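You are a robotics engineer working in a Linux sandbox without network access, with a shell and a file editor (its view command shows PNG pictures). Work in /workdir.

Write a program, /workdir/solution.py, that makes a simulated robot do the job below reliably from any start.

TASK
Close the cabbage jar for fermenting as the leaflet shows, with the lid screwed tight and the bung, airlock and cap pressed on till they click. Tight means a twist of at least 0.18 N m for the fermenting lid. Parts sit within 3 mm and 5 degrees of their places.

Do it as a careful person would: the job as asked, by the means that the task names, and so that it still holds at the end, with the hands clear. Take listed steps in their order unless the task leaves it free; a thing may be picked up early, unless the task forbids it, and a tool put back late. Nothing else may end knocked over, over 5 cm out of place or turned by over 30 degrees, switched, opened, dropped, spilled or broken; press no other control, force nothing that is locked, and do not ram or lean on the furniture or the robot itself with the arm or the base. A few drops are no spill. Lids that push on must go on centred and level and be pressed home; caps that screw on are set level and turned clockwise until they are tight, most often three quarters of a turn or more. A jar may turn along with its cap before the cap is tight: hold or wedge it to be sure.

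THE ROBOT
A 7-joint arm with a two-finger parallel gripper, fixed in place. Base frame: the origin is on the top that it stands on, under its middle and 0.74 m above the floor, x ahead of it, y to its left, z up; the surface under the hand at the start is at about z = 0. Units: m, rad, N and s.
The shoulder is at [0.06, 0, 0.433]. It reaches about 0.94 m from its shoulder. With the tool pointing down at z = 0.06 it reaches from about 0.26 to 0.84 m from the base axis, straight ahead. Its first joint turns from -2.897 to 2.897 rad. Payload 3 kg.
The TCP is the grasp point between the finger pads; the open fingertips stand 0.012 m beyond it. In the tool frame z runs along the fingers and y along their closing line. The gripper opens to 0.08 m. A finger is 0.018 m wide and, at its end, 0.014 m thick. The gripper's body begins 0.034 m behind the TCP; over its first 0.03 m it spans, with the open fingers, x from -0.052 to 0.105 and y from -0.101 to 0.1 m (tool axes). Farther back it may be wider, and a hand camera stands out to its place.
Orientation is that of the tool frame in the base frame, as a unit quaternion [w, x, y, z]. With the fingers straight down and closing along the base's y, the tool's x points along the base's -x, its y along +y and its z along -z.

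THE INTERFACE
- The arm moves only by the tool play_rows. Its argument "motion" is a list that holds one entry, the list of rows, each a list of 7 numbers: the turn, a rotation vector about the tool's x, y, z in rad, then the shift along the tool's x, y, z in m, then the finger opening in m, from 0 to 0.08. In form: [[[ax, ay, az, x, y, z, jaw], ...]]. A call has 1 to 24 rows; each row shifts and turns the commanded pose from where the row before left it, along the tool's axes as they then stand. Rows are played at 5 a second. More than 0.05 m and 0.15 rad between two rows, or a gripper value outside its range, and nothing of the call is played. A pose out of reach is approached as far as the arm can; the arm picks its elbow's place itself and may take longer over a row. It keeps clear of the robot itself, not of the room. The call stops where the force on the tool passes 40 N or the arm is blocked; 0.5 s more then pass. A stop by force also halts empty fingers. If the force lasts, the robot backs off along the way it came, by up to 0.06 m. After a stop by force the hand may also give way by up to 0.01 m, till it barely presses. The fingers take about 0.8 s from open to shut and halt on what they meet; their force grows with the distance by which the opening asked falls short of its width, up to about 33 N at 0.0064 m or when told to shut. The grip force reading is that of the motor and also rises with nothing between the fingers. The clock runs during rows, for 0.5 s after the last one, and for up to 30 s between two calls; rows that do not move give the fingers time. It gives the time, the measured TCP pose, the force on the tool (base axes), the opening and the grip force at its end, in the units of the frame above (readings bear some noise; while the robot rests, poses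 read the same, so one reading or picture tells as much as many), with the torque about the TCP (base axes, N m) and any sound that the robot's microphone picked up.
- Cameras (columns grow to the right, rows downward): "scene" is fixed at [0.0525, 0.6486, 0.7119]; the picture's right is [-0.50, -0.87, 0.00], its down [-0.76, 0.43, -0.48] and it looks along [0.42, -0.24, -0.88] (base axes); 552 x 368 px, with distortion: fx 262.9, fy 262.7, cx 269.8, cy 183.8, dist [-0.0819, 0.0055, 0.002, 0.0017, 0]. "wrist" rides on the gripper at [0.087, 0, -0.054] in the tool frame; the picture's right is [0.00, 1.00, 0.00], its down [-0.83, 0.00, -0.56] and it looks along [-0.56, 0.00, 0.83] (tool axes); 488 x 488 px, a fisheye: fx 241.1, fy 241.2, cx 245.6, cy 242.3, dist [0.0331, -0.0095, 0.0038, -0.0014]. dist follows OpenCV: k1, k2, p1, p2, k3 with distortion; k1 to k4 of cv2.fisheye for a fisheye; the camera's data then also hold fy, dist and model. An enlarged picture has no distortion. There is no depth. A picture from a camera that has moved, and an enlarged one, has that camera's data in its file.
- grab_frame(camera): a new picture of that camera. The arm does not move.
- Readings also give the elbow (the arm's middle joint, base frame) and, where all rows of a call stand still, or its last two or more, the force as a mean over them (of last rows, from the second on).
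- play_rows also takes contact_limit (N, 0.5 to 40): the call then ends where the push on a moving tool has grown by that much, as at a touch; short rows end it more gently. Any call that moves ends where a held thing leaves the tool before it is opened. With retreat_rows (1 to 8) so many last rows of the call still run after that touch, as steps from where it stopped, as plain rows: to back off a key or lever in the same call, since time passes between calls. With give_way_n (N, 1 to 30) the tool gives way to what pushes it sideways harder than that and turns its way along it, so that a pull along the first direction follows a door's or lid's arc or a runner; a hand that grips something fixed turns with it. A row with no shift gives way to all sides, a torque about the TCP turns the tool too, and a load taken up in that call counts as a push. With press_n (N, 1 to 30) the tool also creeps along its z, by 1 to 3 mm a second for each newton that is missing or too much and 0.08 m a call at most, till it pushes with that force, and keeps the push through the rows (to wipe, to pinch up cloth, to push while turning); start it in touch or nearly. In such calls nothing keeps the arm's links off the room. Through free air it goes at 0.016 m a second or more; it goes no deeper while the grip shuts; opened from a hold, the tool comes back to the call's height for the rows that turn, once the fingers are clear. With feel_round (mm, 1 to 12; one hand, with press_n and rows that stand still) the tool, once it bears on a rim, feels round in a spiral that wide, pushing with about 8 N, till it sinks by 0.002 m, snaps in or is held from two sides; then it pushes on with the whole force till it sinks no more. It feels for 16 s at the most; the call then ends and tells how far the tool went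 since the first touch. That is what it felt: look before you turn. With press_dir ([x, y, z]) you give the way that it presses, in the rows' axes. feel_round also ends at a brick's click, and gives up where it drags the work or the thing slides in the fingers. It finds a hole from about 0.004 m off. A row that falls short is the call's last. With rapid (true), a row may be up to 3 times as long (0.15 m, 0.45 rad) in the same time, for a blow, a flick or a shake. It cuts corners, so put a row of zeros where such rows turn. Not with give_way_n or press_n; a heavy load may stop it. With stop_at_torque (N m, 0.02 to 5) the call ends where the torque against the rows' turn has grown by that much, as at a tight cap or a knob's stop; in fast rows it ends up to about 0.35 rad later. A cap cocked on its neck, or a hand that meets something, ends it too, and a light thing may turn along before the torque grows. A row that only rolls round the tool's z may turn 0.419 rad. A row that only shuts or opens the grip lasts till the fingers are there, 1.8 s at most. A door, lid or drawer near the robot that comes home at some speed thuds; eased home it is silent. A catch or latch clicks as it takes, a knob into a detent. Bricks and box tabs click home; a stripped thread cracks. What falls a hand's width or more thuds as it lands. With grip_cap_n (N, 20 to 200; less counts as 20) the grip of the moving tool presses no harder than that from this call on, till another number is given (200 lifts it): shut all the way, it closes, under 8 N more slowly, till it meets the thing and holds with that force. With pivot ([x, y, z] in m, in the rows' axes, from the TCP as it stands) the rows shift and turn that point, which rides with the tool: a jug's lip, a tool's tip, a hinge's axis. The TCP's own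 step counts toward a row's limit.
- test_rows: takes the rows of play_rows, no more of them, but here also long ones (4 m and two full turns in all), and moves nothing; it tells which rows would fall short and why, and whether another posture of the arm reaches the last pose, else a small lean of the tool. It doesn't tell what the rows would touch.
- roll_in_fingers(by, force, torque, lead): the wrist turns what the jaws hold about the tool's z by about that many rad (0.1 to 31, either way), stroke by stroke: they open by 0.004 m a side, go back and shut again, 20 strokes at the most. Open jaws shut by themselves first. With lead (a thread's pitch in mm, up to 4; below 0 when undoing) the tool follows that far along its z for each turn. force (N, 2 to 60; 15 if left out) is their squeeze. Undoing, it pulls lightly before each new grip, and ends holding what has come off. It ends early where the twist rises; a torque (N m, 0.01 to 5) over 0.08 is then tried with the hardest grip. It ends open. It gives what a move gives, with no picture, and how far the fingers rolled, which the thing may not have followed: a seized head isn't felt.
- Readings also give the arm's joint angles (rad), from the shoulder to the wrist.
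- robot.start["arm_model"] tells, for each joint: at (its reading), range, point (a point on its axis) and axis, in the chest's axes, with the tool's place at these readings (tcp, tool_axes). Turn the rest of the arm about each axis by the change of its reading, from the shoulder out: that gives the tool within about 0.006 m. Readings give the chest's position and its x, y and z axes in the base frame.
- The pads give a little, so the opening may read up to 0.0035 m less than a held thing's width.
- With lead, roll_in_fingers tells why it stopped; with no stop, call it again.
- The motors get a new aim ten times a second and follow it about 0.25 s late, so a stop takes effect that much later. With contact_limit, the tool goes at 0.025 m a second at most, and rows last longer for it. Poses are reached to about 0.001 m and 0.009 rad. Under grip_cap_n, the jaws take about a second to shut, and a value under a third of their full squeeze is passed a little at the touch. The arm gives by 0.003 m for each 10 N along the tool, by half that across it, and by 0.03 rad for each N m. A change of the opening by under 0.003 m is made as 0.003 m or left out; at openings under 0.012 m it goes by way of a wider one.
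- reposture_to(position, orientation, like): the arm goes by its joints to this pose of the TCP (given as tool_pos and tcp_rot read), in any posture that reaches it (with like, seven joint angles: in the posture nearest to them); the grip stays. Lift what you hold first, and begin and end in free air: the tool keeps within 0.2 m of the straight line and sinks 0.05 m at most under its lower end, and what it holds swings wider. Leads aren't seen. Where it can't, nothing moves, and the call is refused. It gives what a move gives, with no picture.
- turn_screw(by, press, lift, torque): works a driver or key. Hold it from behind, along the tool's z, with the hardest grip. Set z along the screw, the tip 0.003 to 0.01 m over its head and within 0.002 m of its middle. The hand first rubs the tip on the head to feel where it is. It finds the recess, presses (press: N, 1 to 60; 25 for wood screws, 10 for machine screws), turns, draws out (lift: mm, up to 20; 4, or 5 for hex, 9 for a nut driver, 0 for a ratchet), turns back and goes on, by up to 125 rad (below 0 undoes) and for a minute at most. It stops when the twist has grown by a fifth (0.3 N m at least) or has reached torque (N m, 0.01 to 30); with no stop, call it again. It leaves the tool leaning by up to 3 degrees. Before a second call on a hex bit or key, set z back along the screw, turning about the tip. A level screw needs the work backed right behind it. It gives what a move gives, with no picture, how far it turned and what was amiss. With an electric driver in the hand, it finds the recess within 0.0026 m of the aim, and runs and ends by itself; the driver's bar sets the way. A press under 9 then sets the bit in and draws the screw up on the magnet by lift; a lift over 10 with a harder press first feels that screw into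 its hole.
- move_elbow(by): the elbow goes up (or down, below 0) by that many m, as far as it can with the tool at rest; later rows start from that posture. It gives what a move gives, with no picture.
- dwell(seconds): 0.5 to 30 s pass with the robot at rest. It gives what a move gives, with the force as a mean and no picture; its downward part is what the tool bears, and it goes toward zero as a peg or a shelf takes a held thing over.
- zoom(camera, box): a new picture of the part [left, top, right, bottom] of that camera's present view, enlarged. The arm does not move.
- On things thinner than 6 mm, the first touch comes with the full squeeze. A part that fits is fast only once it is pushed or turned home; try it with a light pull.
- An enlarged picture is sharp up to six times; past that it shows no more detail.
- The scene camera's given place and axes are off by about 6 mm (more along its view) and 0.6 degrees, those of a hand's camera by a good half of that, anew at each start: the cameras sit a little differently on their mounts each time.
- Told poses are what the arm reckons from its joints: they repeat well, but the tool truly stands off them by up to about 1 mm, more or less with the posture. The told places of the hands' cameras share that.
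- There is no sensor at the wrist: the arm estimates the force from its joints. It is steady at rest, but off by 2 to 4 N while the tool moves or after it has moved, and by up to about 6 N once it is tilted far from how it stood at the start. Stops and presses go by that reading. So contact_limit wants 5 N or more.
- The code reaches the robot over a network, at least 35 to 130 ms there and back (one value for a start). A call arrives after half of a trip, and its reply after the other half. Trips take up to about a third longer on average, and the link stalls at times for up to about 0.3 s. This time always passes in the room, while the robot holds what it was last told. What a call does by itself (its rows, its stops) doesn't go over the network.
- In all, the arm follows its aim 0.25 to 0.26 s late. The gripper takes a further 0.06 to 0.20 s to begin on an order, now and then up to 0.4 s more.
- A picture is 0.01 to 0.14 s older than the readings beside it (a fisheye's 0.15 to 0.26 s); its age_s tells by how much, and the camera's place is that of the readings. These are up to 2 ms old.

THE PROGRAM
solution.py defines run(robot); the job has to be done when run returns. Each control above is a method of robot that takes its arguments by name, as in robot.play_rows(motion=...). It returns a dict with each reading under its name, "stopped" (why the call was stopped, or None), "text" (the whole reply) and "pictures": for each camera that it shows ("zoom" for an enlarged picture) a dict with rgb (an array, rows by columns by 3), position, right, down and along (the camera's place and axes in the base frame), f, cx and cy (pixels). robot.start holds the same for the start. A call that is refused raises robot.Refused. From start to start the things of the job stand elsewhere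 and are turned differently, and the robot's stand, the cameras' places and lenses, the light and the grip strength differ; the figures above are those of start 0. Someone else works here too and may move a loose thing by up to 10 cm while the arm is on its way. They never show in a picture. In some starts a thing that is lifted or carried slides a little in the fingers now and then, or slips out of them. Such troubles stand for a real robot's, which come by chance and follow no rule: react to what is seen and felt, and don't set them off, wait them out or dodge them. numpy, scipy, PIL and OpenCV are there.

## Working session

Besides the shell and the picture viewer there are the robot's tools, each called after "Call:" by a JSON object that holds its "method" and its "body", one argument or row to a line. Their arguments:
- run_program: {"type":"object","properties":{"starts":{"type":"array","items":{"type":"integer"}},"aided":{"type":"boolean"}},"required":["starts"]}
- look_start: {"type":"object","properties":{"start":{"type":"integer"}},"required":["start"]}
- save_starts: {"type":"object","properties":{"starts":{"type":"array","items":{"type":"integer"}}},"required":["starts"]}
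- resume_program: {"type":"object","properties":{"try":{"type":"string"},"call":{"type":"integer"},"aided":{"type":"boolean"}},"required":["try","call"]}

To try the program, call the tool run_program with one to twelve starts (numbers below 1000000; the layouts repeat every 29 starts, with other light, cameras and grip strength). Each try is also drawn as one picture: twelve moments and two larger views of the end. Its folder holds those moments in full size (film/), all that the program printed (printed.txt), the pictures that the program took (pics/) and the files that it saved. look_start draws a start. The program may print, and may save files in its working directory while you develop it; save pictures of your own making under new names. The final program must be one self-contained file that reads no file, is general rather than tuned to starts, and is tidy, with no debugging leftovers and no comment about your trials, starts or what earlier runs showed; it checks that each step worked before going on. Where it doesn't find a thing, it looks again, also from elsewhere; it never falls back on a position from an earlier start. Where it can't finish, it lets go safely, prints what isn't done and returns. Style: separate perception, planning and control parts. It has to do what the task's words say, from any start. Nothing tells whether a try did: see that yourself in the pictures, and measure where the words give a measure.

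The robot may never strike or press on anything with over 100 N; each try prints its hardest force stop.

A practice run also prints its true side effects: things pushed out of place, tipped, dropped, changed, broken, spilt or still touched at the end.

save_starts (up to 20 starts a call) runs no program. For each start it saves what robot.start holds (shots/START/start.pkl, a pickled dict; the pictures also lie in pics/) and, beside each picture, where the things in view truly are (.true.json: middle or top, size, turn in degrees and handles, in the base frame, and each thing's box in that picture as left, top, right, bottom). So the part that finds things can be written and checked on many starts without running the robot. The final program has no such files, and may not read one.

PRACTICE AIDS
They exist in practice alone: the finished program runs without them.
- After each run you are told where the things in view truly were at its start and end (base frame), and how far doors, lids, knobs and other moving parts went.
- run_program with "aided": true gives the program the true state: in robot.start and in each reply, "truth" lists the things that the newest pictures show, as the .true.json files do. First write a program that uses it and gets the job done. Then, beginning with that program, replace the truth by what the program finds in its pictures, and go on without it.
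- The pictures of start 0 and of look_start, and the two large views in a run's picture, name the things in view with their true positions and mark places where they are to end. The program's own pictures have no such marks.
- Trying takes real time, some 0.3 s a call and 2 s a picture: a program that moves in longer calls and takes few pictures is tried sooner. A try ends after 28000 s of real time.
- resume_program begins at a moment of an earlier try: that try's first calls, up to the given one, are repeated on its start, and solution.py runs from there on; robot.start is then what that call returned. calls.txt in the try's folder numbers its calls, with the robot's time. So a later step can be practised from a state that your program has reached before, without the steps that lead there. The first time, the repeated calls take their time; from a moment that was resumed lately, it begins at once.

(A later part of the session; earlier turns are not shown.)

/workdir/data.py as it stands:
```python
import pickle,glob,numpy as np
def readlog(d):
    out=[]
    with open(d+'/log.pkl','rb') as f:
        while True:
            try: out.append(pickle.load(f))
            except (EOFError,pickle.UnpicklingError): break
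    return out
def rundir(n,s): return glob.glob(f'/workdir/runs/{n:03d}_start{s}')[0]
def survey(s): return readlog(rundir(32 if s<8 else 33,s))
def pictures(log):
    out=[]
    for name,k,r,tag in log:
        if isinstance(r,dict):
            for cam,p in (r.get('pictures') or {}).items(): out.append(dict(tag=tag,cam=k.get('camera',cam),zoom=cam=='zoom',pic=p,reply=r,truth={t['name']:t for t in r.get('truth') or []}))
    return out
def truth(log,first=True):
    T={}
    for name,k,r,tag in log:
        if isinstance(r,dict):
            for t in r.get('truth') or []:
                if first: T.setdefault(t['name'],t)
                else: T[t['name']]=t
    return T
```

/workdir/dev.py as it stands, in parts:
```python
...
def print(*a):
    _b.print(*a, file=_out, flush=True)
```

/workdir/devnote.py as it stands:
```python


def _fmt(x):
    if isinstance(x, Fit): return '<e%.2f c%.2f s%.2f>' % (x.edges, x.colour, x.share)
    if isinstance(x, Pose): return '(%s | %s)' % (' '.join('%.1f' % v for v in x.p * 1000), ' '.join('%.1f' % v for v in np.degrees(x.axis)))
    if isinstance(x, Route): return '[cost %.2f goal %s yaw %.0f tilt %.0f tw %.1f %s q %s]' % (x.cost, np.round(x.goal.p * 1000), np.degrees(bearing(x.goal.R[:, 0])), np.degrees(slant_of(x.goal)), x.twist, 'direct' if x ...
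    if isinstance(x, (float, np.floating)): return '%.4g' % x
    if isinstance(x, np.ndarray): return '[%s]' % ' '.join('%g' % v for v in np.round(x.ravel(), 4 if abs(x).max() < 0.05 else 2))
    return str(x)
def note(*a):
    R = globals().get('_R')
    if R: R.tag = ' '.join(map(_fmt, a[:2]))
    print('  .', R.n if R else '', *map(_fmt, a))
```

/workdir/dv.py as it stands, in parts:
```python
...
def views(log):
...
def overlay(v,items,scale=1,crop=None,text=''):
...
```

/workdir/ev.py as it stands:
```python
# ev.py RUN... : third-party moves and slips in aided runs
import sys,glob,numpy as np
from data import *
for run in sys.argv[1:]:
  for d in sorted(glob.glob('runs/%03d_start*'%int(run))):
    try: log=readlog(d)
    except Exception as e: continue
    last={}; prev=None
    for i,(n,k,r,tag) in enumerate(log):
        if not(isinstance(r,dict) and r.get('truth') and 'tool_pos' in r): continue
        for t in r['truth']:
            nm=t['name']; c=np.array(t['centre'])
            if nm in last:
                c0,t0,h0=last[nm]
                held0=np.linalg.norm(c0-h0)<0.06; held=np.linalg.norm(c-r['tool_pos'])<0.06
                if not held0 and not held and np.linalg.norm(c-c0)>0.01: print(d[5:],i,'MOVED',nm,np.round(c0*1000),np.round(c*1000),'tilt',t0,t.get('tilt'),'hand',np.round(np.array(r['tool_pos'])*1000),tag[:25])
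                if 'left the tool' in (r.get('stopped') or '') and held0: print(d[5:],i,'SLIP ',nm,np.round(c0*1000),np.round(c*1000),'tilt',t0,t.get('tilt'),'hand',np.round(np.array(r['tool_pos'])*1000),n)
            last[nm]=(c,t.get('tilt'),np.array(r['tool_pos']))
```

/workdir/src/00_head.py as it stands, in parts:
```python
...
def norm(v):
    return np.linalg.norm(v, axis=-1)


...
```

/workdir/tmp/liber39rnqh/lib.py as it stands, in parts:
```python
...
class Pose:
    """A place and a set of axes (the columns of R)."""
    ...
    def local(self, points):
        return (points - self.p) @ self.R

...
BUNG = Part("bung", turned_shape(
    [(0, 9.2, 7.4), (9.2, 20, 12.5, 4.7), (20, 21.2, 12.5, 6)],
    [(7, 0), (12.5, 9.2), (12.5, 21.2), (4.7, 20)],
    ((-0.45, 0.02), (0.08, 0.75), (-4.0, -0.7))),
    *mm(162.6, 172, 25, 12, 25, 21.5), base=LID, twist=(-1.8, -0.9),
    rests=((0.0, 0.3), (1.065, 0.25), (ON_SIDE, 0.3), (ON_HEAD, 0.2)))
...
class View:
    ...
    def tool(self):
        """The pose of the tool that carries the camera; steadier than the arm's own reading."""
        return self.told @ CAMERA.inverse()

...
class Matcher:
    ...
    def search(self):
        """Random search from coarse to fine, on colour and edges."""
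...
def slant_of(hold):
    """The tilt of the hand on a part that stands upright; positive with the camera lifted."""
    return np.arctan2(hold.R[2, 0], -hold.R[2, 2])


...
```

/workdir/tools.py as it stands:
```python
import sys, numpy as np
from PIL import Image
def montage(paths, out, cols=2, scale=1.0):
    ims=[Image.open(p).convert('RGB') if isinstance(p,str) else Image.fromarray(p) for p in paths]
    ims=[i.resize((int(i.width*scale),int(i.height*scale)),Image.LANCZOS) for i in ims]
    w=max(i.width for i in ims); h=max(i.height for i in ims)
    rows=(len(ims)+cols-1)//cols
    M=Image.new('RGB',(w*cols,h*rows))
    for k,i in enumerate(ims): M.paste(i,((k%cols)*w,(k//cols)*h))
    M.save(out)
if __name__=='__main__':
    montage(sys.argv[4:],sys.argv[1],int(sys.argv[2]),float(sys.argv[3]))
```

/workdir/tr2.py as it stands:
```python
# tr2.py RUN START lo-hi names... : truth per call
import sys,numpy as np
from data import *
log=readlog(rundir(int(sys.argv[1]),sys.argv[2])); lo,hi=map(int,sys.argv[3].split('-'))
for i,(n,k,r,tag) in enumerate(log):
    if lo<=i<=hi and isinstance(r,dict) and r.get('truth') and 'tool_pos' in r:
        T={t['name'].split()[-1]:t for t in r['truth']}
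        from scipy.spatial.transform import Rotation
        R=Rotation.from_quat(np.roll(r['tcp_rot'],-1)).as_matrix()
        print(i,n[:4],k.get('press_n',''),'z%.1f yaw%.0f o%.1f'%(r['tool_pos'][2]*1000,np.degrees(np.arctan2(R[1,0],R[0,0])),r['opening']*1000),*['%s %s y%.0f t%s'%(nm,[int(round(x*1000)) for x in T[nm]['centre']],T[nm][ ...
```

```bash
cd /workdir && python ev.py 64; cat > stops.py <<'E'
import sys,glob
from data import *
for run in sys.argv[1:]:
  for d in sorted(glob.glob('runs/%03d_start*'%int(run))):
    for i,(n,k,r,tag) in enumerate(readlog(d)):
        if isinstance(r,dict) and ('passed its limit' in (r.get('stopped') or '') or 'blocked' in (r.get('stopped') or '')): print(d[5:],i,n,{a:b for a,b in k.items() if a in('press_n','stop_at_torque','contact_limit')},r['stopped'][:75],r['tool_pos'],tag[:30])
E
python stops.py 64
cat > part.sh <<'E'
#!/bin/bash
# part.sh RUN START part [drop]
awk -v p="===== $3" 'index($0,"=====")>0{on=index($0,p)>0} on' runs/$(printf %03d $1)_start$2/dev.txt | grep -v -E "${4:-route|correction}" | sed 's/^  \. //' | cut -c1-${W:-150}
E
chmod +x part.sh; ./part.sh 64 33 bung; echo; ./part.sh 64 35 bung
```

```text
064_start30 243 SLIP  airlock [368. 138.  62.] [387. 148. 245.] tilt 113 112 hand [365. 145. 255.] play_rows
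064_start30 245 MOVED airlock [265. 177.  22.] [278. 174.  17.] tilt 66 90 hand [372. 150. 342.] gripped airlock
064_start30 290 SLIP  airlock [335. 429.  55.] [332. 429.  20.] tilt 91 89 hand [353. 419. 177.] play_rows
064_start32 105 MOVED rim seal [747. 467.   6.] [789. 513.   6.] tilt 0 0 hand [740. 424.  71.] route [cost 2.55 goal [75
064_start33 33 MOVED follower disc [312. 397.  25.] [359. 441.  25.] tilt 0 0 hand [311. 396.  96.] route [cost 0.81 goal [31
064_start33 232 SLIP  rubber bung [121. 493.  11.] [121. 493.  11.] tilt 0 0 hand [120. 492.  25.] play_rows
064_start33 263 SLIP  rim seal [256. 260. 146.] [256. 260. 146.] tilt 0 0 hand [255. 261. 188.] play_rows
064_start33 263 SLIP  fermenting lid [255. 261. 151.] [255. 261. 151.] tilt 0 0 hand [255. 261. 188.] play_rows
064_start33 263 SLIP  rubber bung [254. 260. 173.] [255. 260. 174.] tilt 1 1 hand [255. 261. 188.] play_rows
064_start34 278 SLIP  rim seal [ 110. -399.  146.] [ 110. -399.  146.] tilt 0 0 hand [ 110. -399.  197.] play_rows
064_start34 278 SLIP  fermenting lid [ 110. -400.  151.] [ 110. -400.  151.] tilt 0 0 hand [ 110. -399.  197.] play_rows
064_start34 278 SLIP  rubber bung [ 110. -400.  182.] [ 108. -401.  183.] tilt 1 14 hand [ 110. -399.  197.] play_rows
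064_start35 270 SLIP  rim seal [399.  39. 146.] [399.  39. 146.] tilt 0 0 hand [399.  39. 196.] play_rows
064_start35 270 SLIP  fermenting lid [400.  39. 151.] [400.  39. 151.] tilt 0 0 hand [399.  39. 196.] play_rows
064_start35 270 SLIP  rubber bung [400.  39. 181.] [400.  39. 181.] tilt 2 2 hand [399.  39. 196.] play_rows
064_start37 75 SLIP  stoneware weight [416. 346.  75.] [419. 341.  20.] tilt 0 0 hand [416. 347. 325.] play_rows
064_start37 167 SLIP  fermenting lid [671. 316.  21.] [676. 313.  21.] tilt 0 0 hand [672. 316.  94.] play_rows
064_start33 253 play_rows {} stopped in row 1: the force on the tool passed its limit at 76 N (the readi [0.2551, 0.2613, 0.1841] pressed 30
064_start35 308 play_rows {} stopped in row 1: the force on the tool passed its limit at 66 N (the readi [0.3986, 0.0381, 0.1839] pressed 30
064_start36 298 play_rows {} stopped in row 1: the force on the tool passed its limit at 40 N (the readi [0.4359, 0.1448, 0.1847] pressed 30
198 ===== bung
206 close look bung <e0.84 c1.00 s1.00> 0.0<e0.84 c1.00 s1.00>
210 gripped bung 0.0218 1.8 [-0.0003 0.0006 0.0003]
228 close look bung <e0.92 c1.00 s1.00> 0.0<e0.92 c1.00 s1.00> 1.1<e0.40 c0.78 s1.00>
233 gripped bung 0.0213 3.7 [0.0002 -0.0007 0.0005]
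241 in hand bung <e0.61 c0.75 s0.88> shift [-0.1 0.16 0.32] turn [0.0367 -0.0378 0.0006]
245 at mouth [-0.21 0.6 12.35] 0.002826
248 pressed 10 [0.35 0.53 0.35] [-0.4, -2.8, 9.1] False
249 pressed 15 [0.45 0.63 0.25] [-0.4, -3.2, 14.5] False
250 pressed 20 [0.45 0.73 0.15] [-2.1, -4.6, 20.9] False
251 pressed 25 [0.56 0.83 -1.45] [-2.6, -5.3, 23.2] False
252 pressed 30 [0.85 1.23 -3.55] [-4.7, -3.9, 29.8] False
253 eased [0.25 1.03 -3.65] [-6.1, -4.7, 22.6]
253 lowered [0.29 1 -3.65] [-6.1, -4.7, 22.6] False
257 in hand bung <e0.75 c0.78 s1.00> shift [0.07 0.31 -0.91] turn [0.01 0.53 -0]
258 settled [0.18 -0.38 0.11]
259 gripped again [0.23 -0.29 0.11] 0.0241 4.4 [-0.3, 0.8, -1.7]
260 turned -0.2 [-0.01 0.79 0.09] [-0.2, 1.5, -1.8] 4.6 False
261 turned -0.4 [0.26 -0.18 -0.21] [-1.8, 1.0, -1.8] 4.2 False
262 turned -0.6 [-0.06 -0.46 -0.11] [-0.1, 0.8, -1.6] 4.2 False
bung: it slipped out of the fingers
272 on jar bung <e0.88 c0.98 s1.00> (-0.0 -0.1 0.4 | 0.1 -0.6 57.3)
280 gripped bung 0.023 6.2 [0.0009 -0.0002 0.0005]
281 eased [0.86 -0.24 0.46] [0.3, -0.2, -0.1]
290 on jar bung <e0.61 c0.99 s1.00> (0.2 0.1 0.3 | -0.1 -0.7 57.3)

189 ===== bung
197 close look bung <e0.99 c1.00 s1.00> 0.0<e0.99 c1.00 s1.00> 1.1<e0.40 c0.75 s1.00> 1.6<e0.42 c0.64 s1.00> 3.1<e0.37 c0.65 s1.00>
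201 gripped bung 0.0221 3.5 [-0.0005 0 0.0004]
209 in hand bung <e0.58 c0.82 s0.82> shift [-1.39 0.25 0.83] turn [-0.02 -2.74 0]
213 at mouth [-0.15 0.96 11.81] 0.001557
216 pressed 10 [0.44 0.72 8.11] [2.1, 0.7, 10.6] False
217 pressed 15 [0.64 0.82 7.51] [-0.5, 0.3, 15.5] False
218 pressed 20 [1.74 0.92 6.91] [0.4, 3.2, 20.2] False
219 pressed 25 [2.54 0.82 6.31] [-1.0, 2.1, 25.0] False
220 pressed 30 [3.44 0.82 5.41] [0.1, 2.0, 28.7] False
221 eased [3.34 0.92 5.51] [8.0, 1.3, 6.3]
221 lowered [3.25 0.86 5.51] [8.0, 1.3, 6.3] False
bung: the bung sticks on the jar
233 on jar bung <e0.90 c0.97 s1.00> (-0.5 0.2 5.1 | -1.6 2.6 57.2)
241 gripped bung 0.0246 14.1 [0.0005 0.0006 -0.0006]
250 in hand bung <e0.51 c0.81 s0.82> shift [-2.34 0.27 0.73] turn [0.03 -5.08 -0]
254 at mouth [-0.67 -0.64 11.39] 0.002027
257 pressed 10 [0.76 0.8 6.79] [1.2, 2.2, 8.1] False
258 pressed 15 [0.76 0.8 5.39] [-0.9, 2.4, 13.9] False
259 pressed 20 [0.76 0.8 5.39] [-2.8, 2.1, 19.9] False
260 pressed 25 [1.26 1.1 4.89] [-4.2, 1.8, 25.4] False
261 pressed 30 [2.26 1.6 2.79] [-1.3, 5.5, 27.2] False
262 eased [2.06 1.6 2.89] [5.1, 7.0, 6.0]
262 lowered [2.02 1.56 2.89] [5.1, 7.0, 6.0] False
266 in hand bung <e0.82 c0.95 s1.00> shift [-2.22 0.82 -3.65] turn [-0.2 1.36 -0.01]
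267 settled [0.17 -0.2 -0.23]
268 gripped again [0.22 -0.28 -0.23] 0.024 4.3 [2.6, -0.4, -0.5]
269 turned -0.2 [0.07 0.27 0.55] [1.2, -0.5, -1.4] 3.5 False
bung: it slipped out of the fingers
279 on jar bung <e0.47 c0.74 s1.00> (0.1 1.6 4.1 | -0.0 0.7 57.3)
287 gripped bung 0.0237 10.3 [0 -0.0002 -0.0004]
296 in hand bung <e0.64 c0.90 s0.73> shift [-0.89 0.21 -3.36] turn [0.06 -1.96 0]
300 at mouth [0.07 -0.34 11.76] 0.006975
303 pressed 10 [0.5 -0.34 -0.34] [0.3, 0.1, 9.7] False
304 pressed 15 [0.6 -0.34 -0.34] [-1.4, -0.1, 15.5] False
305 pressed 20 [0.6 -0.34 -0.34] [-2.2, 0.0, 18.7] False
306 pressed 25 [0.6 -0.34 -0.34] [-4.0, -0.1, 24.5] False
307 pressed 30 [0.7 -0.34 -0.34] [-5.2, -0.1, 27.6] False
308 eased [0.31 -0.44 -0.34] [5.0, -1.8, 2.9]
308 lowered [0.27 -0.54 -0.34] [5.0, -1.8, 2.9] False
312 in hand bung <e0.82 c0.68 s1.00> shift [-0.53 -0.48 2.17] turn [0.22 0.34 0.01]
313 settled [-0.38 -0.08 0.1]
314 gripped again [-0.42 0.01 -0.3] 0.0234 0.2 [1.8, -0.3, 0.1]
315 turned -0.2 [-0.58 -0.11 0.29] [1.6, 0.6, -0.2] 0.1 False
316 turned -0.4 [0.22 -0.37 0.59] [3.2, 0.6, -1.8] 0.2 False
317 turned -0.6 [0.11 0.25 0.39] [1.6, 0.6, -1.0] 0.1 False
318 turned -0.8 [0.1 0.34 0.39] [0.4, 2.9, 1.1] 0.3 True
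319 eased [0.1 0.44 0.39] [0.2, 2.5, 0.9]
328 on jar bung <e0.93 c0.96 s1.00> (-0.1 0.0 -0.4 | 0.3 0.1 57.3)
```

```bash
cd /workdir && cat > t45.py <<'E'
import sys,glob
from data import *
import collections
for d in sorted(glob.glob('runs/0[4-9]*_start*')):
    try: log=readlog(d)
    except Exception: continue
    for i,(n,k,r,tag) in enumerate(log[:-1]):
        if k.get('press_n',0)>=20 and isinstance(r,dict):
            n2,k2,r2,_=log[i+1]
            if k2.get('press_n',0)>=k['press_n'] or not isinstance(r2,dict) or 'motion' not in k2: continue
            m=np.array(k2['motion'][0]); s=r2.get('stopped') or ''
            print(d[5:],i,k['press_n'],'F%.0f'%r['wrist_force'][2],'next',k2.get('press_n',''),len(m),'dz%.1f'%(m[:,5].sum()*1000),'jaw%.0f'%(m[-1,6]*1000),'-> moved %.1f F%.0f'%((r2['tool_pos'][2]-r['tool_pos'][2])*1000,r2['wrist_force'][2]),s[44:68] if 'limit' in s else s[:30])
E
python t45.py | tail -75
```

```text
044_start14 30 20 F18 next 12 4 dz-0.0 jaw12 -> moved -1.2 F9 
044_start14 113 20 F20 next  1 dz0.0 jaw46 -> moved -0.1 F0 
044_start14 185 20 F20 next  1 dz0.0 jaw52 -> moved -0.1 F-0 
045_start14 121 20 F21 next  1 dz0.0 jaw46 -> moved -0.1 F2 
045_start14 192 20 F20 next  1 dz0.0 jaw52 -> moved 0.1 F0 
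046_start0 318 20 F20 next  1 dz0.0 jaw46 -> moved 0.0 F3 
046_start1 424 25 F20 next  1 dz0.0 jaw46 -> moved 0.0 F1 
046_start3 346 20 F20 next  1 dz0.0 jaw46 -> moved -0.1 F1 
046_start3 439 20 F20 next  1 dz0.0 jaw52 -> moved 0.0 F-0 
046_start5 418 25 F24 next  1 dz0.0 jaw46 -> moved 0.0 F0 
046_start5 489 20 F20 next  1 dz0.0 jaw52 -> moved -0.1 F2 
056_start6 236 30 F32 next  1 dz0.0 jaw41 -> moved -0.2 F-1 
056_start6 361 20 F20 next  1 dz0.0 jaw46 -> moved 0.0 F0 
056_start6 444 20 F20 next  1 dz0.0 jaw52 -> moved 0.0 F0 
056_start7 231 30 F30 next  1 dz0.0 jaw41 -> moved 0.0 F1 
056_start7 314 20 F19 next  1 dz0.0 jaw46 -> moved 0.0 F2 
056_start8 249 30 F30 next  1 dz0.0 jaw41 -> moved 0.0 F1 
056_start8 308 20 F19 next  1 dz0.0 jaw46 -> moved -0.1 F1 
056_start8 379 20 F20 next  1 dz0.0 jaw52 -> moved 0.0 F-0 
056_start9 226 30 F30 next  1 dz0.0 jaw41 -> moved 0.0 F1 
056_start9 381 20 F18 next  1 dz0.0 jaw46 -> moved -0.1 F2 
059_start11 257 30 F29 next  1 dz-8.7 jaw0 -> moved 0.5 F9 
059_start12 237 20 F20 next  1 dz-5.9 jaw0 -> moved 0.0 F6 
059_start12 309 20 F20 next  1 dz-6.0 jaw28 -> moved 0.0 F6 
059_start12 384 20 F20 next  1 dz-5.9 jaw33 -> moved 0.0 F6 
059_start13 211 30 F30 next  1 dz-8.9 jaw0 -> moved -0.3 F4 
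059_start13 336 20 F20 next  1 dz-5.9 jaw28 -> moved 0.1 F5 
059_start14 263 30 F32 next  1 dz-9.6 jaw0 -> moved 0.0 F5 
059_start14 358 20 F18 next  1 dz-5.5 jaw28 -> moved 0.1 F7 
059_start14 430 20 F20 next  1 dz-5.9 jaw33 -> moved 0.1 F7 
059_start9 215 30 F30 next  1 dz-9.0 jaw0 -> moved -0.1 F3 
063_start10 313 30 F30 next  1 dz-8.8 jaw0 -> moved 2.3 F1 
063_start10 401 20 F20 next  1 dz-5.7 jaw28 -> moved 0.1 F3 
063_start11 243 30 F32 next  1 dz-9.5 jaw0 -> moved 0.0 F2 ed its limit at 40 N (th
063_start11 335 20 F17 next  1 dz-5.0 jaw28 -> moved 0.1 F5 
063_start11 407 20 F19 next  1 dz-5.7 jaw33 -> moved 0.2 F6 
063_start2 236 30 F32 next  1 dz-9.1 jaw0 -> moved 0.5 F-1 
063_start2 352 20 F18 next  1 dz-5.4 jaw28 -> moved 0.1 F4 
063_start9 236 25 F24 next  1 dz-7.2 jaw0 -> moved 0.0 F5 
063_start9 310 20 F19 next  1 dz-5.7 jaw28 -> moved 0.1 F5 
063_start9 382 20 F20 next  1 dz-5.9 jaw33 -> moved 0.1 F5 
064_start29 217 25 F23 next  1 dz-6.8 jaw0 -> moved 0.0 F7 
064_start29 299 20 F20 next  1 dz-5.9 jaw28 -> moved 0.0 F6 
064_start29 371 20 F20 next  1 dz-5.8 jaw33 -> moved 0.1 F10 
064_start30 218 20 F20 next  1 dz-6.0 jaw0 -> moved 0.0 F2 
064_start30 335 20 F22 next  1 dz-6.6 jaw28 -> moved 0.1 F6 
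064_start33 252 30 F30 next  1 dz-8.9 jaw0 -> moved -0.1 F23 ed its limit at 76 N (th
064_start34 264 30 F28 next  1 dz-8.5 jaw0 -> moved 0.5 F7 
064_start34 314 25 F27 next  1 dz-7.2 jaw0 -> moved 0.1 F3 
064_start34 396 20 F20 next  1 dz-5.9 jaw28 -> moved 0.1 F6 
064_start34 468 20 F18 next  1 dz-5.4 jaw33 -> moved 0.0 F7 
064_start35 220 30 F29 next  1 dz-8.6 jaw0 -> moved 0.1 F6 
064_start35 261 30 F27 next  1 dz-8.1 jaw0 -> moved 0.1 F6 
064_start35 307 30 F28 next  1 dz-8.3 jaw0 -> moved 0.0 F3 ed its limit at 66 N (th
064_start35 390 20 F19 next  1 dz-5.8 jaw28 -> moved 0.1 F5 
064_start36 297 30 F29 next  1 dz-8.8 jaw0 -> moved 0.1 F1 ed its limit at 40 N (th
064_start36 377 20 F20 next  1 dz-5.9 jaw28 -> moved 0.0 F6 
064_start37 253 30 F30 next  1 dz-8.9 jaw0 -> moved 0.8 F10 
064_start37 269 30 F30 next  1 dz-8.8 jaw0 -> moved 1.2 F15 
064_start37 285 30 F28 next  1 dz-8.2 jaw0 -> moved 1.4 F15 
064_start37 301 30 F30 next  1 dz-8.7 jaw0 -> moved 1.1 F14 
064_start37 317 30 F32 next  1 dz-9.2 jaw0 -> moved 1.5 F12 
064_start37 333 30 F30 next  1 dz-9.0 jaw0 -> moved 2.1 F13 
064_start37 349 30 F29 next  1 dz-8.7 jaw0 -> moved 1.8 F14 
064_start37 365 30 F30 next  1 dz-8.9 jaw0 -> moved 1.8 F11 
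064_start37 381 30 F28 next  1 dz-8.4 jaw0 -> moved 1.3 F12 
064_start37 397 30 F29 next  1 dz-8.6 jaw0 -> moved 1.9 F11 
064_start37 442 30 F28 next  1 dz-8.3 jaw0 -> moved -0.1 F8 
064_start37 529 20 F20 next  1 dz-5.9 jaw28 -> moved 0.0 F6 
```

```bash
cd /workdir && ./part.sh 64 36 bung "route|correction|turned|pressed (10|15|20|25)|eased|located"; echo;  ./part.sh 64 37 bung "route|correction|turned|pressed (15|20|25)|eased|located"; echo; ./part.sh 64 34 bung "route|correction|pressed (15|20|25)|eased|located"; cat t32.py
```

```text
191 ===== bung
199 close look bung <e0.43 c0.53 s1.00> 0.0<e0.95 c0.76 s1.00>
212 close look bung <e0.92 c0.97 s1.00> 0.0<e0.92 c0.97 s1.00> 1.1<e0.40 c0.73 s1.00> 1.6<e0.38 c0.63 s1.00> 1.6<e0.36 c0.64 s1.00>
216 gripped bung 0.0223 4.1 [-0.0001 0.0003 -0.0003]
224 in hand bung <e0.35 c0.64 s0.77> shift [-3.77 0.2 1.54] turn [0.03 -8.69 0]
bung: the bung does not show between the fingers
243 close look bung <e0.98 c0.99 s1.00> 0.0<e0.98 c0.99 s1.00> 1.1<e0.40 c0.75 s1.00> 1.1<e0.40 c0.75 s1.00> 1.6<e0.38 c0.64 s1.00> 3.1<e0.36 c0.64 s1
247 gripped bung 0.0223 2.9 [-0.0004 -0.0003 -0.0004]
255 in hand bung <e0.36 c0.67 s0.74> shift [-4.19 0.19 0.69] turn [-0.27 -9.74 -0.02]
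bung: the bung does not show between the fingers
274 close look bung <e0.98 c0.97 s1.00> 0.0<e0.98 c0.97 s1.00> 1.1<e0.40 c0.73 s1.00> 1.1<e0.40 c0.72 s1.00> 1.6<e0.37 c0.64 s1.00> 3.1<e0.38 c0.68 s1
278 gripped bung 0.0223 2.8 [0.0004 -0.0003 0.0002]
286 in hand bung <e0.70 c0.74 s0.88> shift [-0.06 0.21 -0.14] turn [-0.0237 -0.0149 0.0009]
290 at mouth [0.19 -0.39 12.05] 0.002169
297 pressed 30 [1.01 -0.04 -2.75] [-7.2, -1.3, 29.3] False
298 lowered [0.99 -0.48 -2.65] [-0.5, -0.6, 1.3] False
302 in hand bung <e0.80 c0.67 s1.00> shift [0.54 -0.43 -0.91] turn [-0.08 0.34 0]
304 settled [0.11 0.3 -0.29]
305 gripped again [0.11 0.3 -0.19] 0.0244 5 [-0.3, 0.4, -0.4]
316 on jar bung <e0.96 c0.96 s1.00> (-0.3 0.2 1.0 | -0.4 -0.5 57.3)

222 ===== bung
230 close look bung <e0.96 c0.97 s1.00> 0.0<e0.96 c0.97 s1.00> 1.1<e0.40 c0.72 s1.00> 1.1<e0.28 c0.75 s1.00> 1.1<e0.29 c0.71 s1.00> 1.6<e0.41 c0.66 s1
234 gripped bung 0.022 3.8 [0 0.0004 -0.0004]
242 in hand bung <e0.74 c0.87 s0.81> shift [0.27 0.21 -0.61] turn [-0.02 -0.09 -0]
246 at mouth [-0.11 -0.25 11.91] 0.002553
249 pressed 10 [0.57 0.09 7.81] [-2.5, -1.8, 8.6] False
253 pressed 30 [1.97 0.59 4.7] [-3.9, -5.9, 29.8] False
254 lowered [1.59 0.45 5.5] [2.3, -1.7, 10.3] False
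258 in hand bung <e0.69 c0.90 s0.73> shift [2.28 -0.04 -2.12] turn [0.26 5.82 -0]
262 at mouth [-0.17 0.21 11.66] 0.00488
265 pressed 10 [0.29 -0.63 8.85] [-1.0, -4.4, 8.6] False
269 pressed 30 [1.69 -0.03 5.95] [-4.9, -7.0, 29.5] False
270 lowered [1.63 0.01 7.16] [-1.0, -5.9, 14.6] False
274 in hand bung <e0.70 c0.90 s0.72> shift [1.77 -0.09 -0.95] turn [0.21 5.15 -0.02]
278 at mouth [0.01 0.59 11.52] 0.003344
281 pressed 10 [-0.57 0.72 9.72] [-5.0, -1.8, 9.0] False
285 pressed 30 [-0.47 0.62 7.31] [-9.7, -4.1, 28.0] False
286 lowered [-0.39 0.59 8.72] [-5.9, -2.2, 15.2] False
290 in hand bung <e0.67 c0.77 s0.72> shift [0.2 0.02 -0.04] turn [-0.05 0.93 0.02]
294 at mouth [0.16 0.25 12.05] 0.004426
297 pressed 10 [-0.75 -0.76 9.34] [-3.5, -3.2, 7.9] False
301 pressed 30 [-0.55 -0.66 7.15] [-10.8, -7.7, 29.6] False
302 lowered [-0.44 -0.55 8.24] [-6.1, -4.7, 14.5] False
306 in hand bung <e0.70 c0.82 s0.72> shift [-0.06 -0.04 0.05] turn [0.07 0.2 -0.01]
310 at mouth [-0.78 0.52 11.64] 0.01152
313 pressed 10 [0.56 -0.52 9.24] [-2.5, -3.1, 10.3] False
317 pressed 30 [0.86 -0.52 6.84] [-9.2, -6.5, 31.5] False
318 lowered [0.62 -0.68 8.34] [-1.1, -2.8, 12.5] False
322 in hand bung <e0.67 c0.91 s0.73> shift [-1.09 0.07 0.23] turn [-0.18 -2.74 0.04]
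326 at mouth [0.09 -0.24 11.8] 0.008124
329 pressed 10 [-0.56 0.36 9] [-7.4, 1.9, 11.0] False
333 pressed 30 [-0.66 0.16 6.7] [-10.7, -1.1, 30.3] False
334 lowered [-0.51 -0.04 8.8] [-7.2, -0.1, 12.8] False
338 in hand bung <e0.69 c0.92 s0.72> shift [0.15 -0 -0.02] turn [-0.08 0.66 0.02]
342 at mouth [-0.09 -0.07 11.83] 0.001708
345 pressed 10 [0.81 -1.03 9.32] [0.1, -3.4, 9.1] False
349 pressed 30 [0.71 -1.13 6.92] [-5.9, -7.9, 29.3] False
350 lowered [0.61 -0.97 8.72] [0.8, -5.8, 14.4] False
354 in hand bung <e0.68 c0.87 s0.72> shift [-0.11 0.01 0.04] turn [-0.01 -0.1 0]
358 at mouth [0.46 -0.68 11.77] 0.006119
361 pressed 10 [0.26 1.33 9.37] [-1.2, 1.3, 9.4] False
365 pressed 30 [0.46 1.03 6.87] [-8.2, -3.2, 30.0] False
366 lowered [0.76 1.22 8.67] [-1.2, -0.6, 10.7] False
370 in hand bung <e0.68 c0.91 s0.73> shift [-0.13 0.04 0.02] turn [-0.06 -0.27 0.01]
374 at mouth [0.03 0.07 12.08] 0.003544
377 pressed 10 [-0.99 -0.22 8.99] [-4.5, -1.3, 9.2] False
381 pressed 30 [-0.59 -0.12 6.59] [-10.7, -5.8, 28.5] False
382 lowered [-0.57 -0.24 7.89] [-5.8, -2.5, 12.4] False
386 in hand bung <e0.68 c0.94 s0.72> shift [0.14 -0.03 -0.05] turn [0.08 0.42 -0.01]
390 at mouth [0.58 -0.39 12.55] 0.001816
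393 pressed 10 [1.44 -0.43 9.05] [0.9, -0.6, 11.7] False
397 pressed 30 [1.64 -0.33 6.55] [-4.3, -2.8, 29.0] False
398 lowered [1.58 -0.59 8.45] [1.3, 0.6, 11.0] False
bung: the bung does not go on
419 close look bung <e0.98 c0.96 s1.00> 0.0<e0.98 c0.96 s1.00> 1.1<e0.40 c0.69 s1.00> 1.6<e0.40 c0.63 s1.00> 3.1<e0.35 c0.67 s1.00>
423 gripped bung 0.0224 4.3 [-0.0005 0.0003 0.0004]
431 in hand bung <e0.72 c0.75 s0.89> shift [0.55 0.11 0.08] turn [0.18 0.25 -0]
435 at mouth [-0 -0.14 11.01] 0.002395
438 pressed 10 [0.22 -0.24 0.1] [-3.2, -1.2, 9.4] False
442 pressed 30 [0.52 -0.24 0] [-7.4, -3.9, 27.8] False
443 lowered [0.8 -0.24 -0.09] [0.7, -0.4, 8.3] False
447 in hand bung <e0.77 c0.75 s1.00> shift [-1.1 -0.02 -0.66] turn [-0.04 0.24 0]
449 settled [0.24 0.01 -0.24]
450 gripped again [0.25 0.01 -0.14] 0.0244 7 [-0.8, 0.2, -0.1]
bung: the bung does not click
462 on jar bung <e0.95 c0.98 s1.00> (0.1 -0.1 0.3 | -0.6 -0.2 57.3)
470 gripped bung 0.0231 7.1 [0.0004 -0.0002 0.0003]
480 on jar bung <e0.95 c0.98 s1.00> (-0.1 -0.0 0.4 | -0.4 -0.2 57.3)

210 ===== bung
218 close look bung <e0.90 c0.98 s1.00> 0.0<e0.90 c0.98 s1.00> 1.1<e0.35 c0.78 s1.00> 1.1<e0.31 c0.80 s1.00>
222 gripped bung 0.0223 3.9 [-0.0005 -0.001 -0]
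241 close look bung <e0.99 c0.97 s1.00> 0.0<e0.99 c0.97 s1.00> 1.1<e0.40 c0.76 s1.00>
245 gripped bung 0.0223 2.5 [-0.0006 0.0005 0.0002]
253 in hand bung <e0.66 c0.67 s0.88> shift [-0.71 0.16 0.28] turn [0.01 -0.33 -0]
257 at mouth [-0.36 -0.14 11.96] 0.0009648
260 pressed 10 [-0.34 -0.26 8.45] [-4.0, 1.4, 9.7] False
264 pressed 30 [0.76 -0.46 -3.54] [2.7, 10.3, 28.2] False
265 lowered [0.44 -0.34 -3.04] [4.6, 4.5, 7.1] False
269 in hand bung <e0.62 c0.95 s1.00> shift [0.56 0.23 -10.76] turn [0.35 -0.1 0]
274 settled [-0.04 0.24 0.06]
275 gripped again [-0.04 0.24 0.06] 0.0245 7.2 [0.5, 0.5, 1.1]
276 turned -0.2 [0.09 0.3 0.74] [0.1, 0.0, 7.6] 8.1 False
277 turned -0.4 [-0.26 0.04 0.64] [-0.3, -0.2, -0.5] 7.7 False
bung: it slipped out of the fingers
287 on jar bung <e0.26 c0.58 s1.00> (2.7 1.0 2.5 | 1.0 -0.6 57.3)
287 on jar, wider bung <e0.81 c0.96 s1.00> (-2.4 -2.4 6.7 | 20.1 16.9 50.9)
295 gripped bung 0.0239 14.3 [-0.0009 0.0002 -0.0005]
304 in hand bung <e0.58 c0.61 s0.85> shift [-0.52 0.26 -1.6] turn [-0.2 -2.03 -0.09]
308 at mouth [0.11 -0.32 12.11] 0.006395
311 pressed 10 [-0.19 -0.4 6.61] [-4.3, 0.7, 8.4] False
315 lowered [0.21 -0.32 0.11] [0.7, -1.2, 3.2] True
325 on jar bung <e0.91 c0.96 s1.00> (-0.0 -0.4 -0.0 | 0.1 -0.2 57.3)
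from dv import *
from lib import _fmt
run,s,n=map(int,sys.argv[1:4]); part=[p for p in PARTS if p.name.endswith(sys.argv[4])][0]
log,V,h=calibrated(run,s)
v=[v for v in V if v.n==n][0]
T={}
for e in log[:n+1]:
    if isinstance(e[2],dict):
        for t in e[2].get('truth') or []: T[t['name']]=t
c=np.array(T[NAME[part]]['centre']); tp=Pose(c-Z*part.height/2)
hold=tp.inverse()@v.tool
print('true hold',hold.p*1000)
tool=v.tool
fit=match([v],part.shape,tool@hold.inverse(),(0.003,0.0005,0.003,0.01,0.08,0.01),axes=tool.R,pivot=tool.p)
print(_fmt(fit),(tool.local(fit.pose.p)-hold.inverse().p)*1000)
f2=Matcher([v],part.shape,tool@hold.inverse(),(0.003,0.0005,0.003,0.01,0.08,0.01),axes=tool.R,pivot=tool.p).refine().result()
print(_fmt(f2),(tool.local(f2.pose.p)-hold.inverse().p)*1000)
ims=[v.rgb,overlay(v,[(part.shape,tp)]),overlay(v,[(part.shape,fit.pose)])]
cv2.imwrite('tmp/m1.png',np.hstack(ims)[...,::-1]); print(v.size)
```

```bash
cd /workdir && cat > t46.py <<'E'
from dv import *
from lib import _fmt
ims=[]
for spec in sys.argv[1:]:
    run,s,n=map(int,spec.split(':'))
    log=readlog(rundir(run,s))[:n+1]; keep=[e if i in(0,n) or not isinstance(e[2],dict) else (e[0],e[1],{k:v for k,v in e[2].items() if k!='pictures'},e[3]) for i,e in enumerate(log)]
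    V=views(keep); v=V[-1]; T=truth(log,False); t=T['rubber bung']
    import re
    m=re.search(r'holder \((\S+) (\S+) (\S+) .*\[(.*)\]',open(rundir(run,s)+'/dev.txt').read()); v.camera.error=np.array(m.group(4).split(),float)
    c=np.array(t['centre']); print(spec,'true centre in tool',np.round(v.tool.local(c)*1000,1),'tilt',t['tilt'],'hand tilt %.1f'%np.degrees(slant_of(v.tool)),'open',v.opening)
    im=np.clip(255*(v.rgb/255.)**0.5,0,255).astype(np.uint8); v.rgb=im
    ims.append(cv2.resize(overlay(v,[(BUNG.shape,Pose(c-Z*0.0106))],crop=(c,0.028,440),text=spec),(440,440)))
ims+=[ims[0]*0]*(-len(ims)%3)
cv2.imwrite('tmp/m1.png',np.vstack([np.hstack(ims[i:i+3]) for i in range(0,len(ims),3)])[...,::-1])
E
python t46.py 64:35:209 64:36:224 64:36:286 64:37:242 64:37:258 64:34:253; python tr2.py 64 37 242-258 bung lid; python tr2.py 64 34 257-279 bung
```

```text
64:35:209 true centre in tool [-0.3 -0.7 14.9] tilt 1 hand tilt -0.3 open 0.023
64:36:224 true centre in tool [ 0.7  0.6 14.4] tilt 0 hand tilt -0.1 open 0.0223
64:36:286 true centre in tool [ 1.2  0.2 15. ] tilt 0 hand tilt -0.4 open 0.0241
64:37:242 true centre in tool [ 0.  -0.2 13.7] tilt 0 hand tilt 0.0 open 0.0235
64:37:258 true centre in tool [ 0.7 -0.5 11.7] tilt 5 hand tilt 0.0 open 0.0224
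64:34:253 true centre in tool [-0.7 -0.3 15.2] tilt 0 hand tilt 0.3 open 0.0241
243 play  z207.5 yaw-165 o23.5 bung [506, 216, 194] y-103 t0 lid [506, 216, 151] y-86 t0 
244 play  z205.0 yaw-165 o23.5 bung [505, 216, 191] y-103 t0 lid [506, 216, 151] y-86 t0 
245 play  z201.5 yaw-165 o23.5 bung [505, 215, 188] y-103 t0 lid [506, 216, 151] y-86 t0 
246 play  z199.0 yaw-165 o23.5 bung [505, 216, 185] y-103 t0 lid [506, 216, 151] y-86 t0 
247 play  z194.9 yaw-165 o23.1 bung [506, 216, 182] y-98 t1 lid [506, 216, 151] y-85 t0 
248 play  z194.9 yaw-165 o22.4 bung [506, 216, 182] y-98 t1 lid [506, 216, 151] y-85 t0 
249 play 10 z194.9 yaw-165 o22.4 bung [506, 216, 182] y-98 t1 lid [506, 216, 151] y-85 t0 
250 play 15 z194.1 yaw-165 o22.4 bung [506, 216, 181] y-98 t1 lid [506, 216, 151] y-85 t0 
251 play 20 z192.6 yaw-165 o22.4 bung [506, 216, 180] y-97 t1 lid [506, 216, 151] y-85 t0 
252 play 25 z192.3 yaw-165 o22.4 bung [506, 216, 180] y-97 t2 lid [506, 216, 151] y-85 t0 
253 play 30 z191.8 yaw-165 o22.4 bung [507, 216, 179] y-97 t5 lid [506, 216, 151] y-85 t0 
254 play  z192.6 yaw-165 o22.4 bung [506, 216, 180] y-97 t5 lid [506, 216, 151] y-85 t0 
255 play  z194.9 yaw-165 o22.4 bung [506, 216, 183] y-97 t5 lid [505, 216, 151] y-85 t0 
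256 play  z212.0 yaw-165 o22.4 bung [505, 215, 200] y-97 t6 lid [506, 216, 151] y-85 t0 
257 dwel  z212.0 yaw-165 o22.4 bung [505, 215, 200] y-97 t5 lid [506, 216, 151] y-85 t0 
257 play  z199.8 yaw15 o24.1 bung [109, -400, 185] y26 t0 
258 play  z196.6 yaw15 o23.9 bung [109, -400, 182] y28 t2 
259 play  z196.3 yaw15 o23.4 bung [109, -400, 182] y28 t2 
260 play 10 z196.3 yaw15 o23.4 bung [109, -400, 182] y28 t2 
261 play 15 z194.3 yaw15 o23.4 bung [109, -400, 180] y28 t2 
262 play 20 z193.9 yaw15 o23.4 bung [109, -400, 180] y29 t2 
263 play 25 z191.5 yaw15 o23.1 bung [109, -400, 180] y31 t3 
264 play 30 z184.3 yaw15 o24.4 bung [109, -400, 180] y28 t1 
265 play  z184.8 yaw15 o24.4 bung [109, -400, 180] y28 t1 
266 play  z184.8 yaw15 o41.4 bung [110, -400, 182] y22 t1 
267 play  z186.0 yaw15 o41.4 bung [110, -400, 182] y22 t1 
268 dwel  z185.9 yaw15 o41.4 bung [110, -400, 182] y22 t1 
270 play  z196.7 yaw15 o41.4 bung [110, -400, 182] y22 t1 
271 play  z196.8 yaw15 o41.4 bung [110, -400, 182] y22 t1 
272 play  z196.7 yaw15 o41.4 bung [110, -400, 182] y22 t1 
273 play  z196.7 yaw15 o41.4 bung [110, -400, 182] y22 t1 
274 play  z196.6 yaw15 o41.4 bung [110, -400, 182] y22 t1 
275 play  z196.6 yaw15 o24.5 bung [110, -400, 182] y22 t1 
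276 play  z197.4 yaw26 o24.6 bung [110, -400, 182] y33 t1 
277 play  z197.3 yaw38 o24.6 bung [110, -400, 182] y36 t1 
278 play  z197.1 yaw49 o23.0 bung [108, -401, 183] y26 t14 
279 play  z197.1 yaw49 o37.0 bung [111, -399, 179] y15 t30 
```

View /workdir/tmp/m1.png

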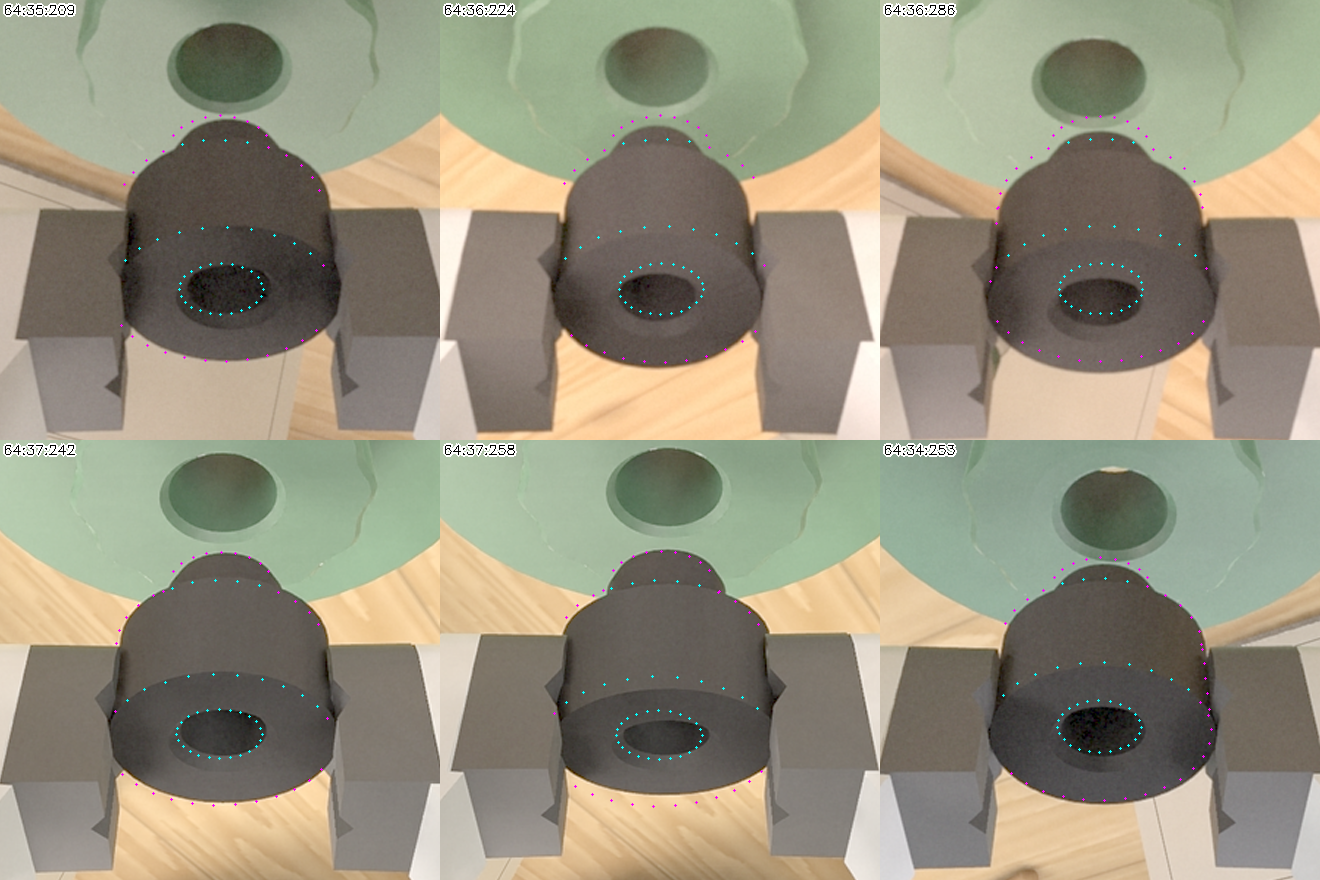

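```bash
cd /workdir && cat > t47.py <<'E'
import sys,glob,pickle,os
from data import *
rows=[]
for d in sorted(glob.glob('runs/0[4-9]*_start*')):
    if int(d[5:8])<int(sys.argv[1]): continue
    try: log=readlog(d)
    except Exception: continue
    T={}; st=[]
    for i,(n,k,r,tag) in enumerate(log):
        if isinstance(r,dict):
            for t in r.get('truth') or []: T[t['name'].split()[-1]]=t
            if 'tool_pos' in r and 'bung' in T and 'lid' in T:
                b,l=T['bung'],T['lid']; st.append((i,k,r,np.array(b['centre'])*1000,round(b['yaw']-l['yaw'])%360,b['tilt'],np.array(l['centre'])*1000))
    for j,(i,k,r,c,y,t,lc) in enumerate(st):
        if k.get('contact_limit')==10 and 168<c[2]<186 and norm(c[:2]-lc[:2])<5 if (norm:=np.linalg.norm) else 0:
            pre=st[j-1]; seq=[]
            for e in st[j+1:j+7]:
                if 'press_n' in e[1]: seq.append('%d:z%.0f'%(e[1]['press_n'],e[3][2])); last=e
            print(d[5:],i,'yaw before %d after %d'%(pre[4],y),'mod45 %d'%(y%45),'off',(pre[3]-pre[6])[:2].round(),'t',pre[5],t,'open %.1f'%(pre[2]['opening']*1000),'z%.0f'%c[2],*seq,'y',last[4])
        if 'snap' in str(r.get('heard')) or 'click' in str(r.get('heard')):
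            if 168<c[2]<178 and r['tool_pos'][2]<0.195 and r['opening']<0.03: print('      click at',i,'rel yaw',st[j-1][4],y,'mod90',y%90,'press',k.get('press_n'))
E
python t47.py 46
```

```text
      click at 259 rel yaw 201 181 mod90 1 press None
      click at 302 rel yaw 112 91 mod90 1 press None
      click at 254 rel yaw 208 190 mod90 10 press None
      click at 264 rel yaw 27 6 mod90 6 press None
      click at 319 rel yaw 23 9 mod90 9 press None
      click at 64 rel yaw 273 273 mod90 3 press 20
056_start6 230 yaw before 231 after 231 mod45 6 off [ 0. -2.] t 0 0 open 23.0 z181 10:z176 15:z173 20:z173 25:z173 30:z173 y 231
      click at 268 rel yaw 242 264 mod90 84 press None
056_start7 225 yaw before 227 after 227 mod45 2 off [-1.  1.] t 0 0 open 24.3 z180 10:z173 15:z173 20:z173 25:z173 30:z173 y 226
      click at 244 rel yaw 238 249 mod90 69 press None
056_start8 243 yaw before 16 after 29 mod45 29 off [1. 0.] t 0 3 open 24.2 z177 10:z174 15:z174 20:z173 25:z173 30:z173 y 29
056_start9 220 yaw before 142 after 142 mod45 7 off [0. 0.] t 0 0 open 23.0 z180 10:z173 15:z173 20:z173 25:z173 30:z173 y 142
      click at 237 rel yaw 149 170 mod90 80 press None
059_start11 251 yaw before 35 after 35 mod45 35 off [-3. -3.] t 0 1 open 24.4 z182 10:z182 15:z182 20:z181 25:z180 30:z179 y 36
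059_start12 233 yaw before 177 after 176 mod45 41 off [ 0. -1.] t 0 1 open 24.0 z181 10:z179 15:z178 20:z173 y 174
      click at 237 rel yaw 176 174 mod90 84 press 20
059_start13 205 yaw before 235 after 235 mod45 10 off [0. 0.] t 0 0 open 24.3 z179 10:z173 15:z173 20:z173 25:z173 30:z173 y 236
      click at 220 rel yaw 247 265 mod90 85 press None
059_start14 257 yaw before 154 after 154 mod45 19 off [0. 0.] t 1 1 open 24.5 z179 10:z173 15:z173 20:z173 25:z173 30:z173 y 154
      click at 276 rel yaw 154 176 mod90 86 press None
059_start9 209 yaw before 138 after 138 mod45 3 off [ 1. -1.] t 0 0 open 23.0 z180 10:z173 15:z173 20:z173 25:z173 30:z173 y 137
      click at 225 rel yaw 157 172 mod90 82 press None
063_start10 307 yaw before 157 after 157 mod45 22 off [0. 0.] t 1 1 open 24.4 z179 10:z173 15:z173 20:z173 25:z173 30:z173 y 158
      click at 325 rel yaw 158 180 mod90 0 press None
063_start11 237 yaw before 32 after 32 mod45 32 off [0. 0.] t 0 0 open 24.4 z180 10:z173 15:z173 20:z173 25:z173 30:z173 y 31
      click at 254 rel yaw 64 83 mod90 83 press None
063_start2 230 yaw before 34 after 34 mod45 34 off [0. 0.] t 0 0 open 23.0 z179 10:z173 15:z173 20:z173 25:z173 30:z173 y 33
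      click at 247 rel yaw 67 82 mod90 82 press None
063_start9 231 yaw before 81 after 83 mod45 38 off [-1.  0.] t 0 3 open 23.0 z181 10:z180 15:z180 20:z179 25:z174 y 83
      click at 236 rel yaw 83 83 mod90 83 press 25
064_start29 212 yaw before 170 after 170 mod45 35 off [-1.  0.] t 1 2 open 24.4 z182 10:z181 15:z180 20:z180 25:z173 y 174
      click at 217 rel yaw 170 174 mod90 84 press 25
064_start30 214 yaw before 180 after 179 mod45 44 off [ 1. -1.] t 0 3 open 23.0 z181 10:z178 15:z177 20:z174 y 179
      click at 218 rel yaw 179 179 mod90 89 press 20
064_start33 246 yaw before 115 after 115 mod45 25 off [0. 0.] t 0 2 open 24.1 z179 10:z173 15:z173 20:z173 25:z173 30:z173 y 115
      click at 263 rel yaw 150 171 mod90 81 press None
064_start34 258 yaw before 279 after 281 mod45 11 off [-1.  0.] t 0 2 open 24.1 z182 10:z182 15:z180 20:z180 25:z180 30:z180 y 279
064_start34 309 yaw before 178 after 177 mod45 42 off [0. 0.] t 0 2 open 23.9 z181 10:z179 15:z178 20:z177 25:z173 y 176
      click at 314 rel yaw 176 176 mod90 86 press 25
064_start35 214 yaw before 75 after 82 mod45 37 off [-2.  0.] t 3 7 open 23.0 z180 10:z180 15:z179 20:z179 25:z179 30:z178 y 77
064_start35 255 yaw before 164 after 164 mod45 29 off [-2. -2.] t 5 6 open 23.0 z181 10:z181 15:z180 20:z180 25:z180 30:z179 y 166
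064_start35 301 yaw before 209 after 209 mod45 29 off [-1.  0.] t 0 0 open 23.0 z180 10:z173 15:z173 20:z173 25:z173 30:z173 y 209
      click at 318 rel yaw 241 258 mod90 78 press None
064_start36 291 yaw before 331 after 331 mod45 16 off [0. 0.] t 0 1 open 24.1 z179 10:z173 15:z173 20:z173 25:z173 30:z173 y 330
      click at 306 rel yaw 330 350 mod90 80 press None
064_start37 247 yaw before 343 after 347 mod45 32 off [-1.  0.] t 0 1 open 23.5 z182 10:z182 15:z181 20:z180 25:z180 30:z179 y 348
064_start37 263 yaw before 348 after 348 mod45 33 off [-1.  0.] t 0 0 open 22.4 z182 10:z182 15:z181 20:z180 25:z180 30:z179 y 348
064_start37 279 yaw before 348 after 348 mod45 33 off [1. 0.] t 0 0 open 22.4 z183 10:z182 15:z180 20:z180 25:z180 30:z180 y 348
064_start37 295 yaw before 348 after 348 mod45 33 off [1. 1.] t 0 0 open 22.4 z182 10:z182 15:z181 20:z180 25:z180 30:z180 y 348
064_start37 311 yaw before 348 after 348 mod45 33 off [-2.  0.] t 0 2 open 22.4 z183 10:z182 15:z182 20:z180 25:z180 30:z180 y 348
064_start37 327 yaw before 348 after 348 mod45 33 off [ 0. -1.] t 1 0 open 22.4 z183 10:z182 15:z181 20:z180 25:z180 30:z180 y 348
064_start37 343 yaw before 348 after 348 mod45 33 off [-1.  1.] t 0 1 open 22.4 z182 10:z182 15:z181 20:z180 25:z180 30:z180 y 348
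064_start37 359 yaw before 348 after 348 mod45 33 off [-1. -2.] t 0 1 open 22.4 z183 10:z182 15:z180 20:z180 25:z180 30:z180 y 348
064_start37 375 yaw before 348 after 348 mod45 33 off [1. 0.] t 0 0 open 22.4 z183 10:z182 15:z181 20:z180 25:z180 30:z180 y 348
064_start37 391 yaw before 348 after 348 mod45 33 off [-2.  0.] t 0 1 open 22.4 z182 10:z182 15:z181 20:z180 25:z180 30:z180 y 348
064_start37 436 yaw before 318 after 318 mod45 3 off [-1.  0.] t 0 0 open 24.2 z179 10:z173 15:z173 20:z173 25:z173 30:z173 y 317
      click at 452 rel yaw 329 340 mod90 70 press None
```

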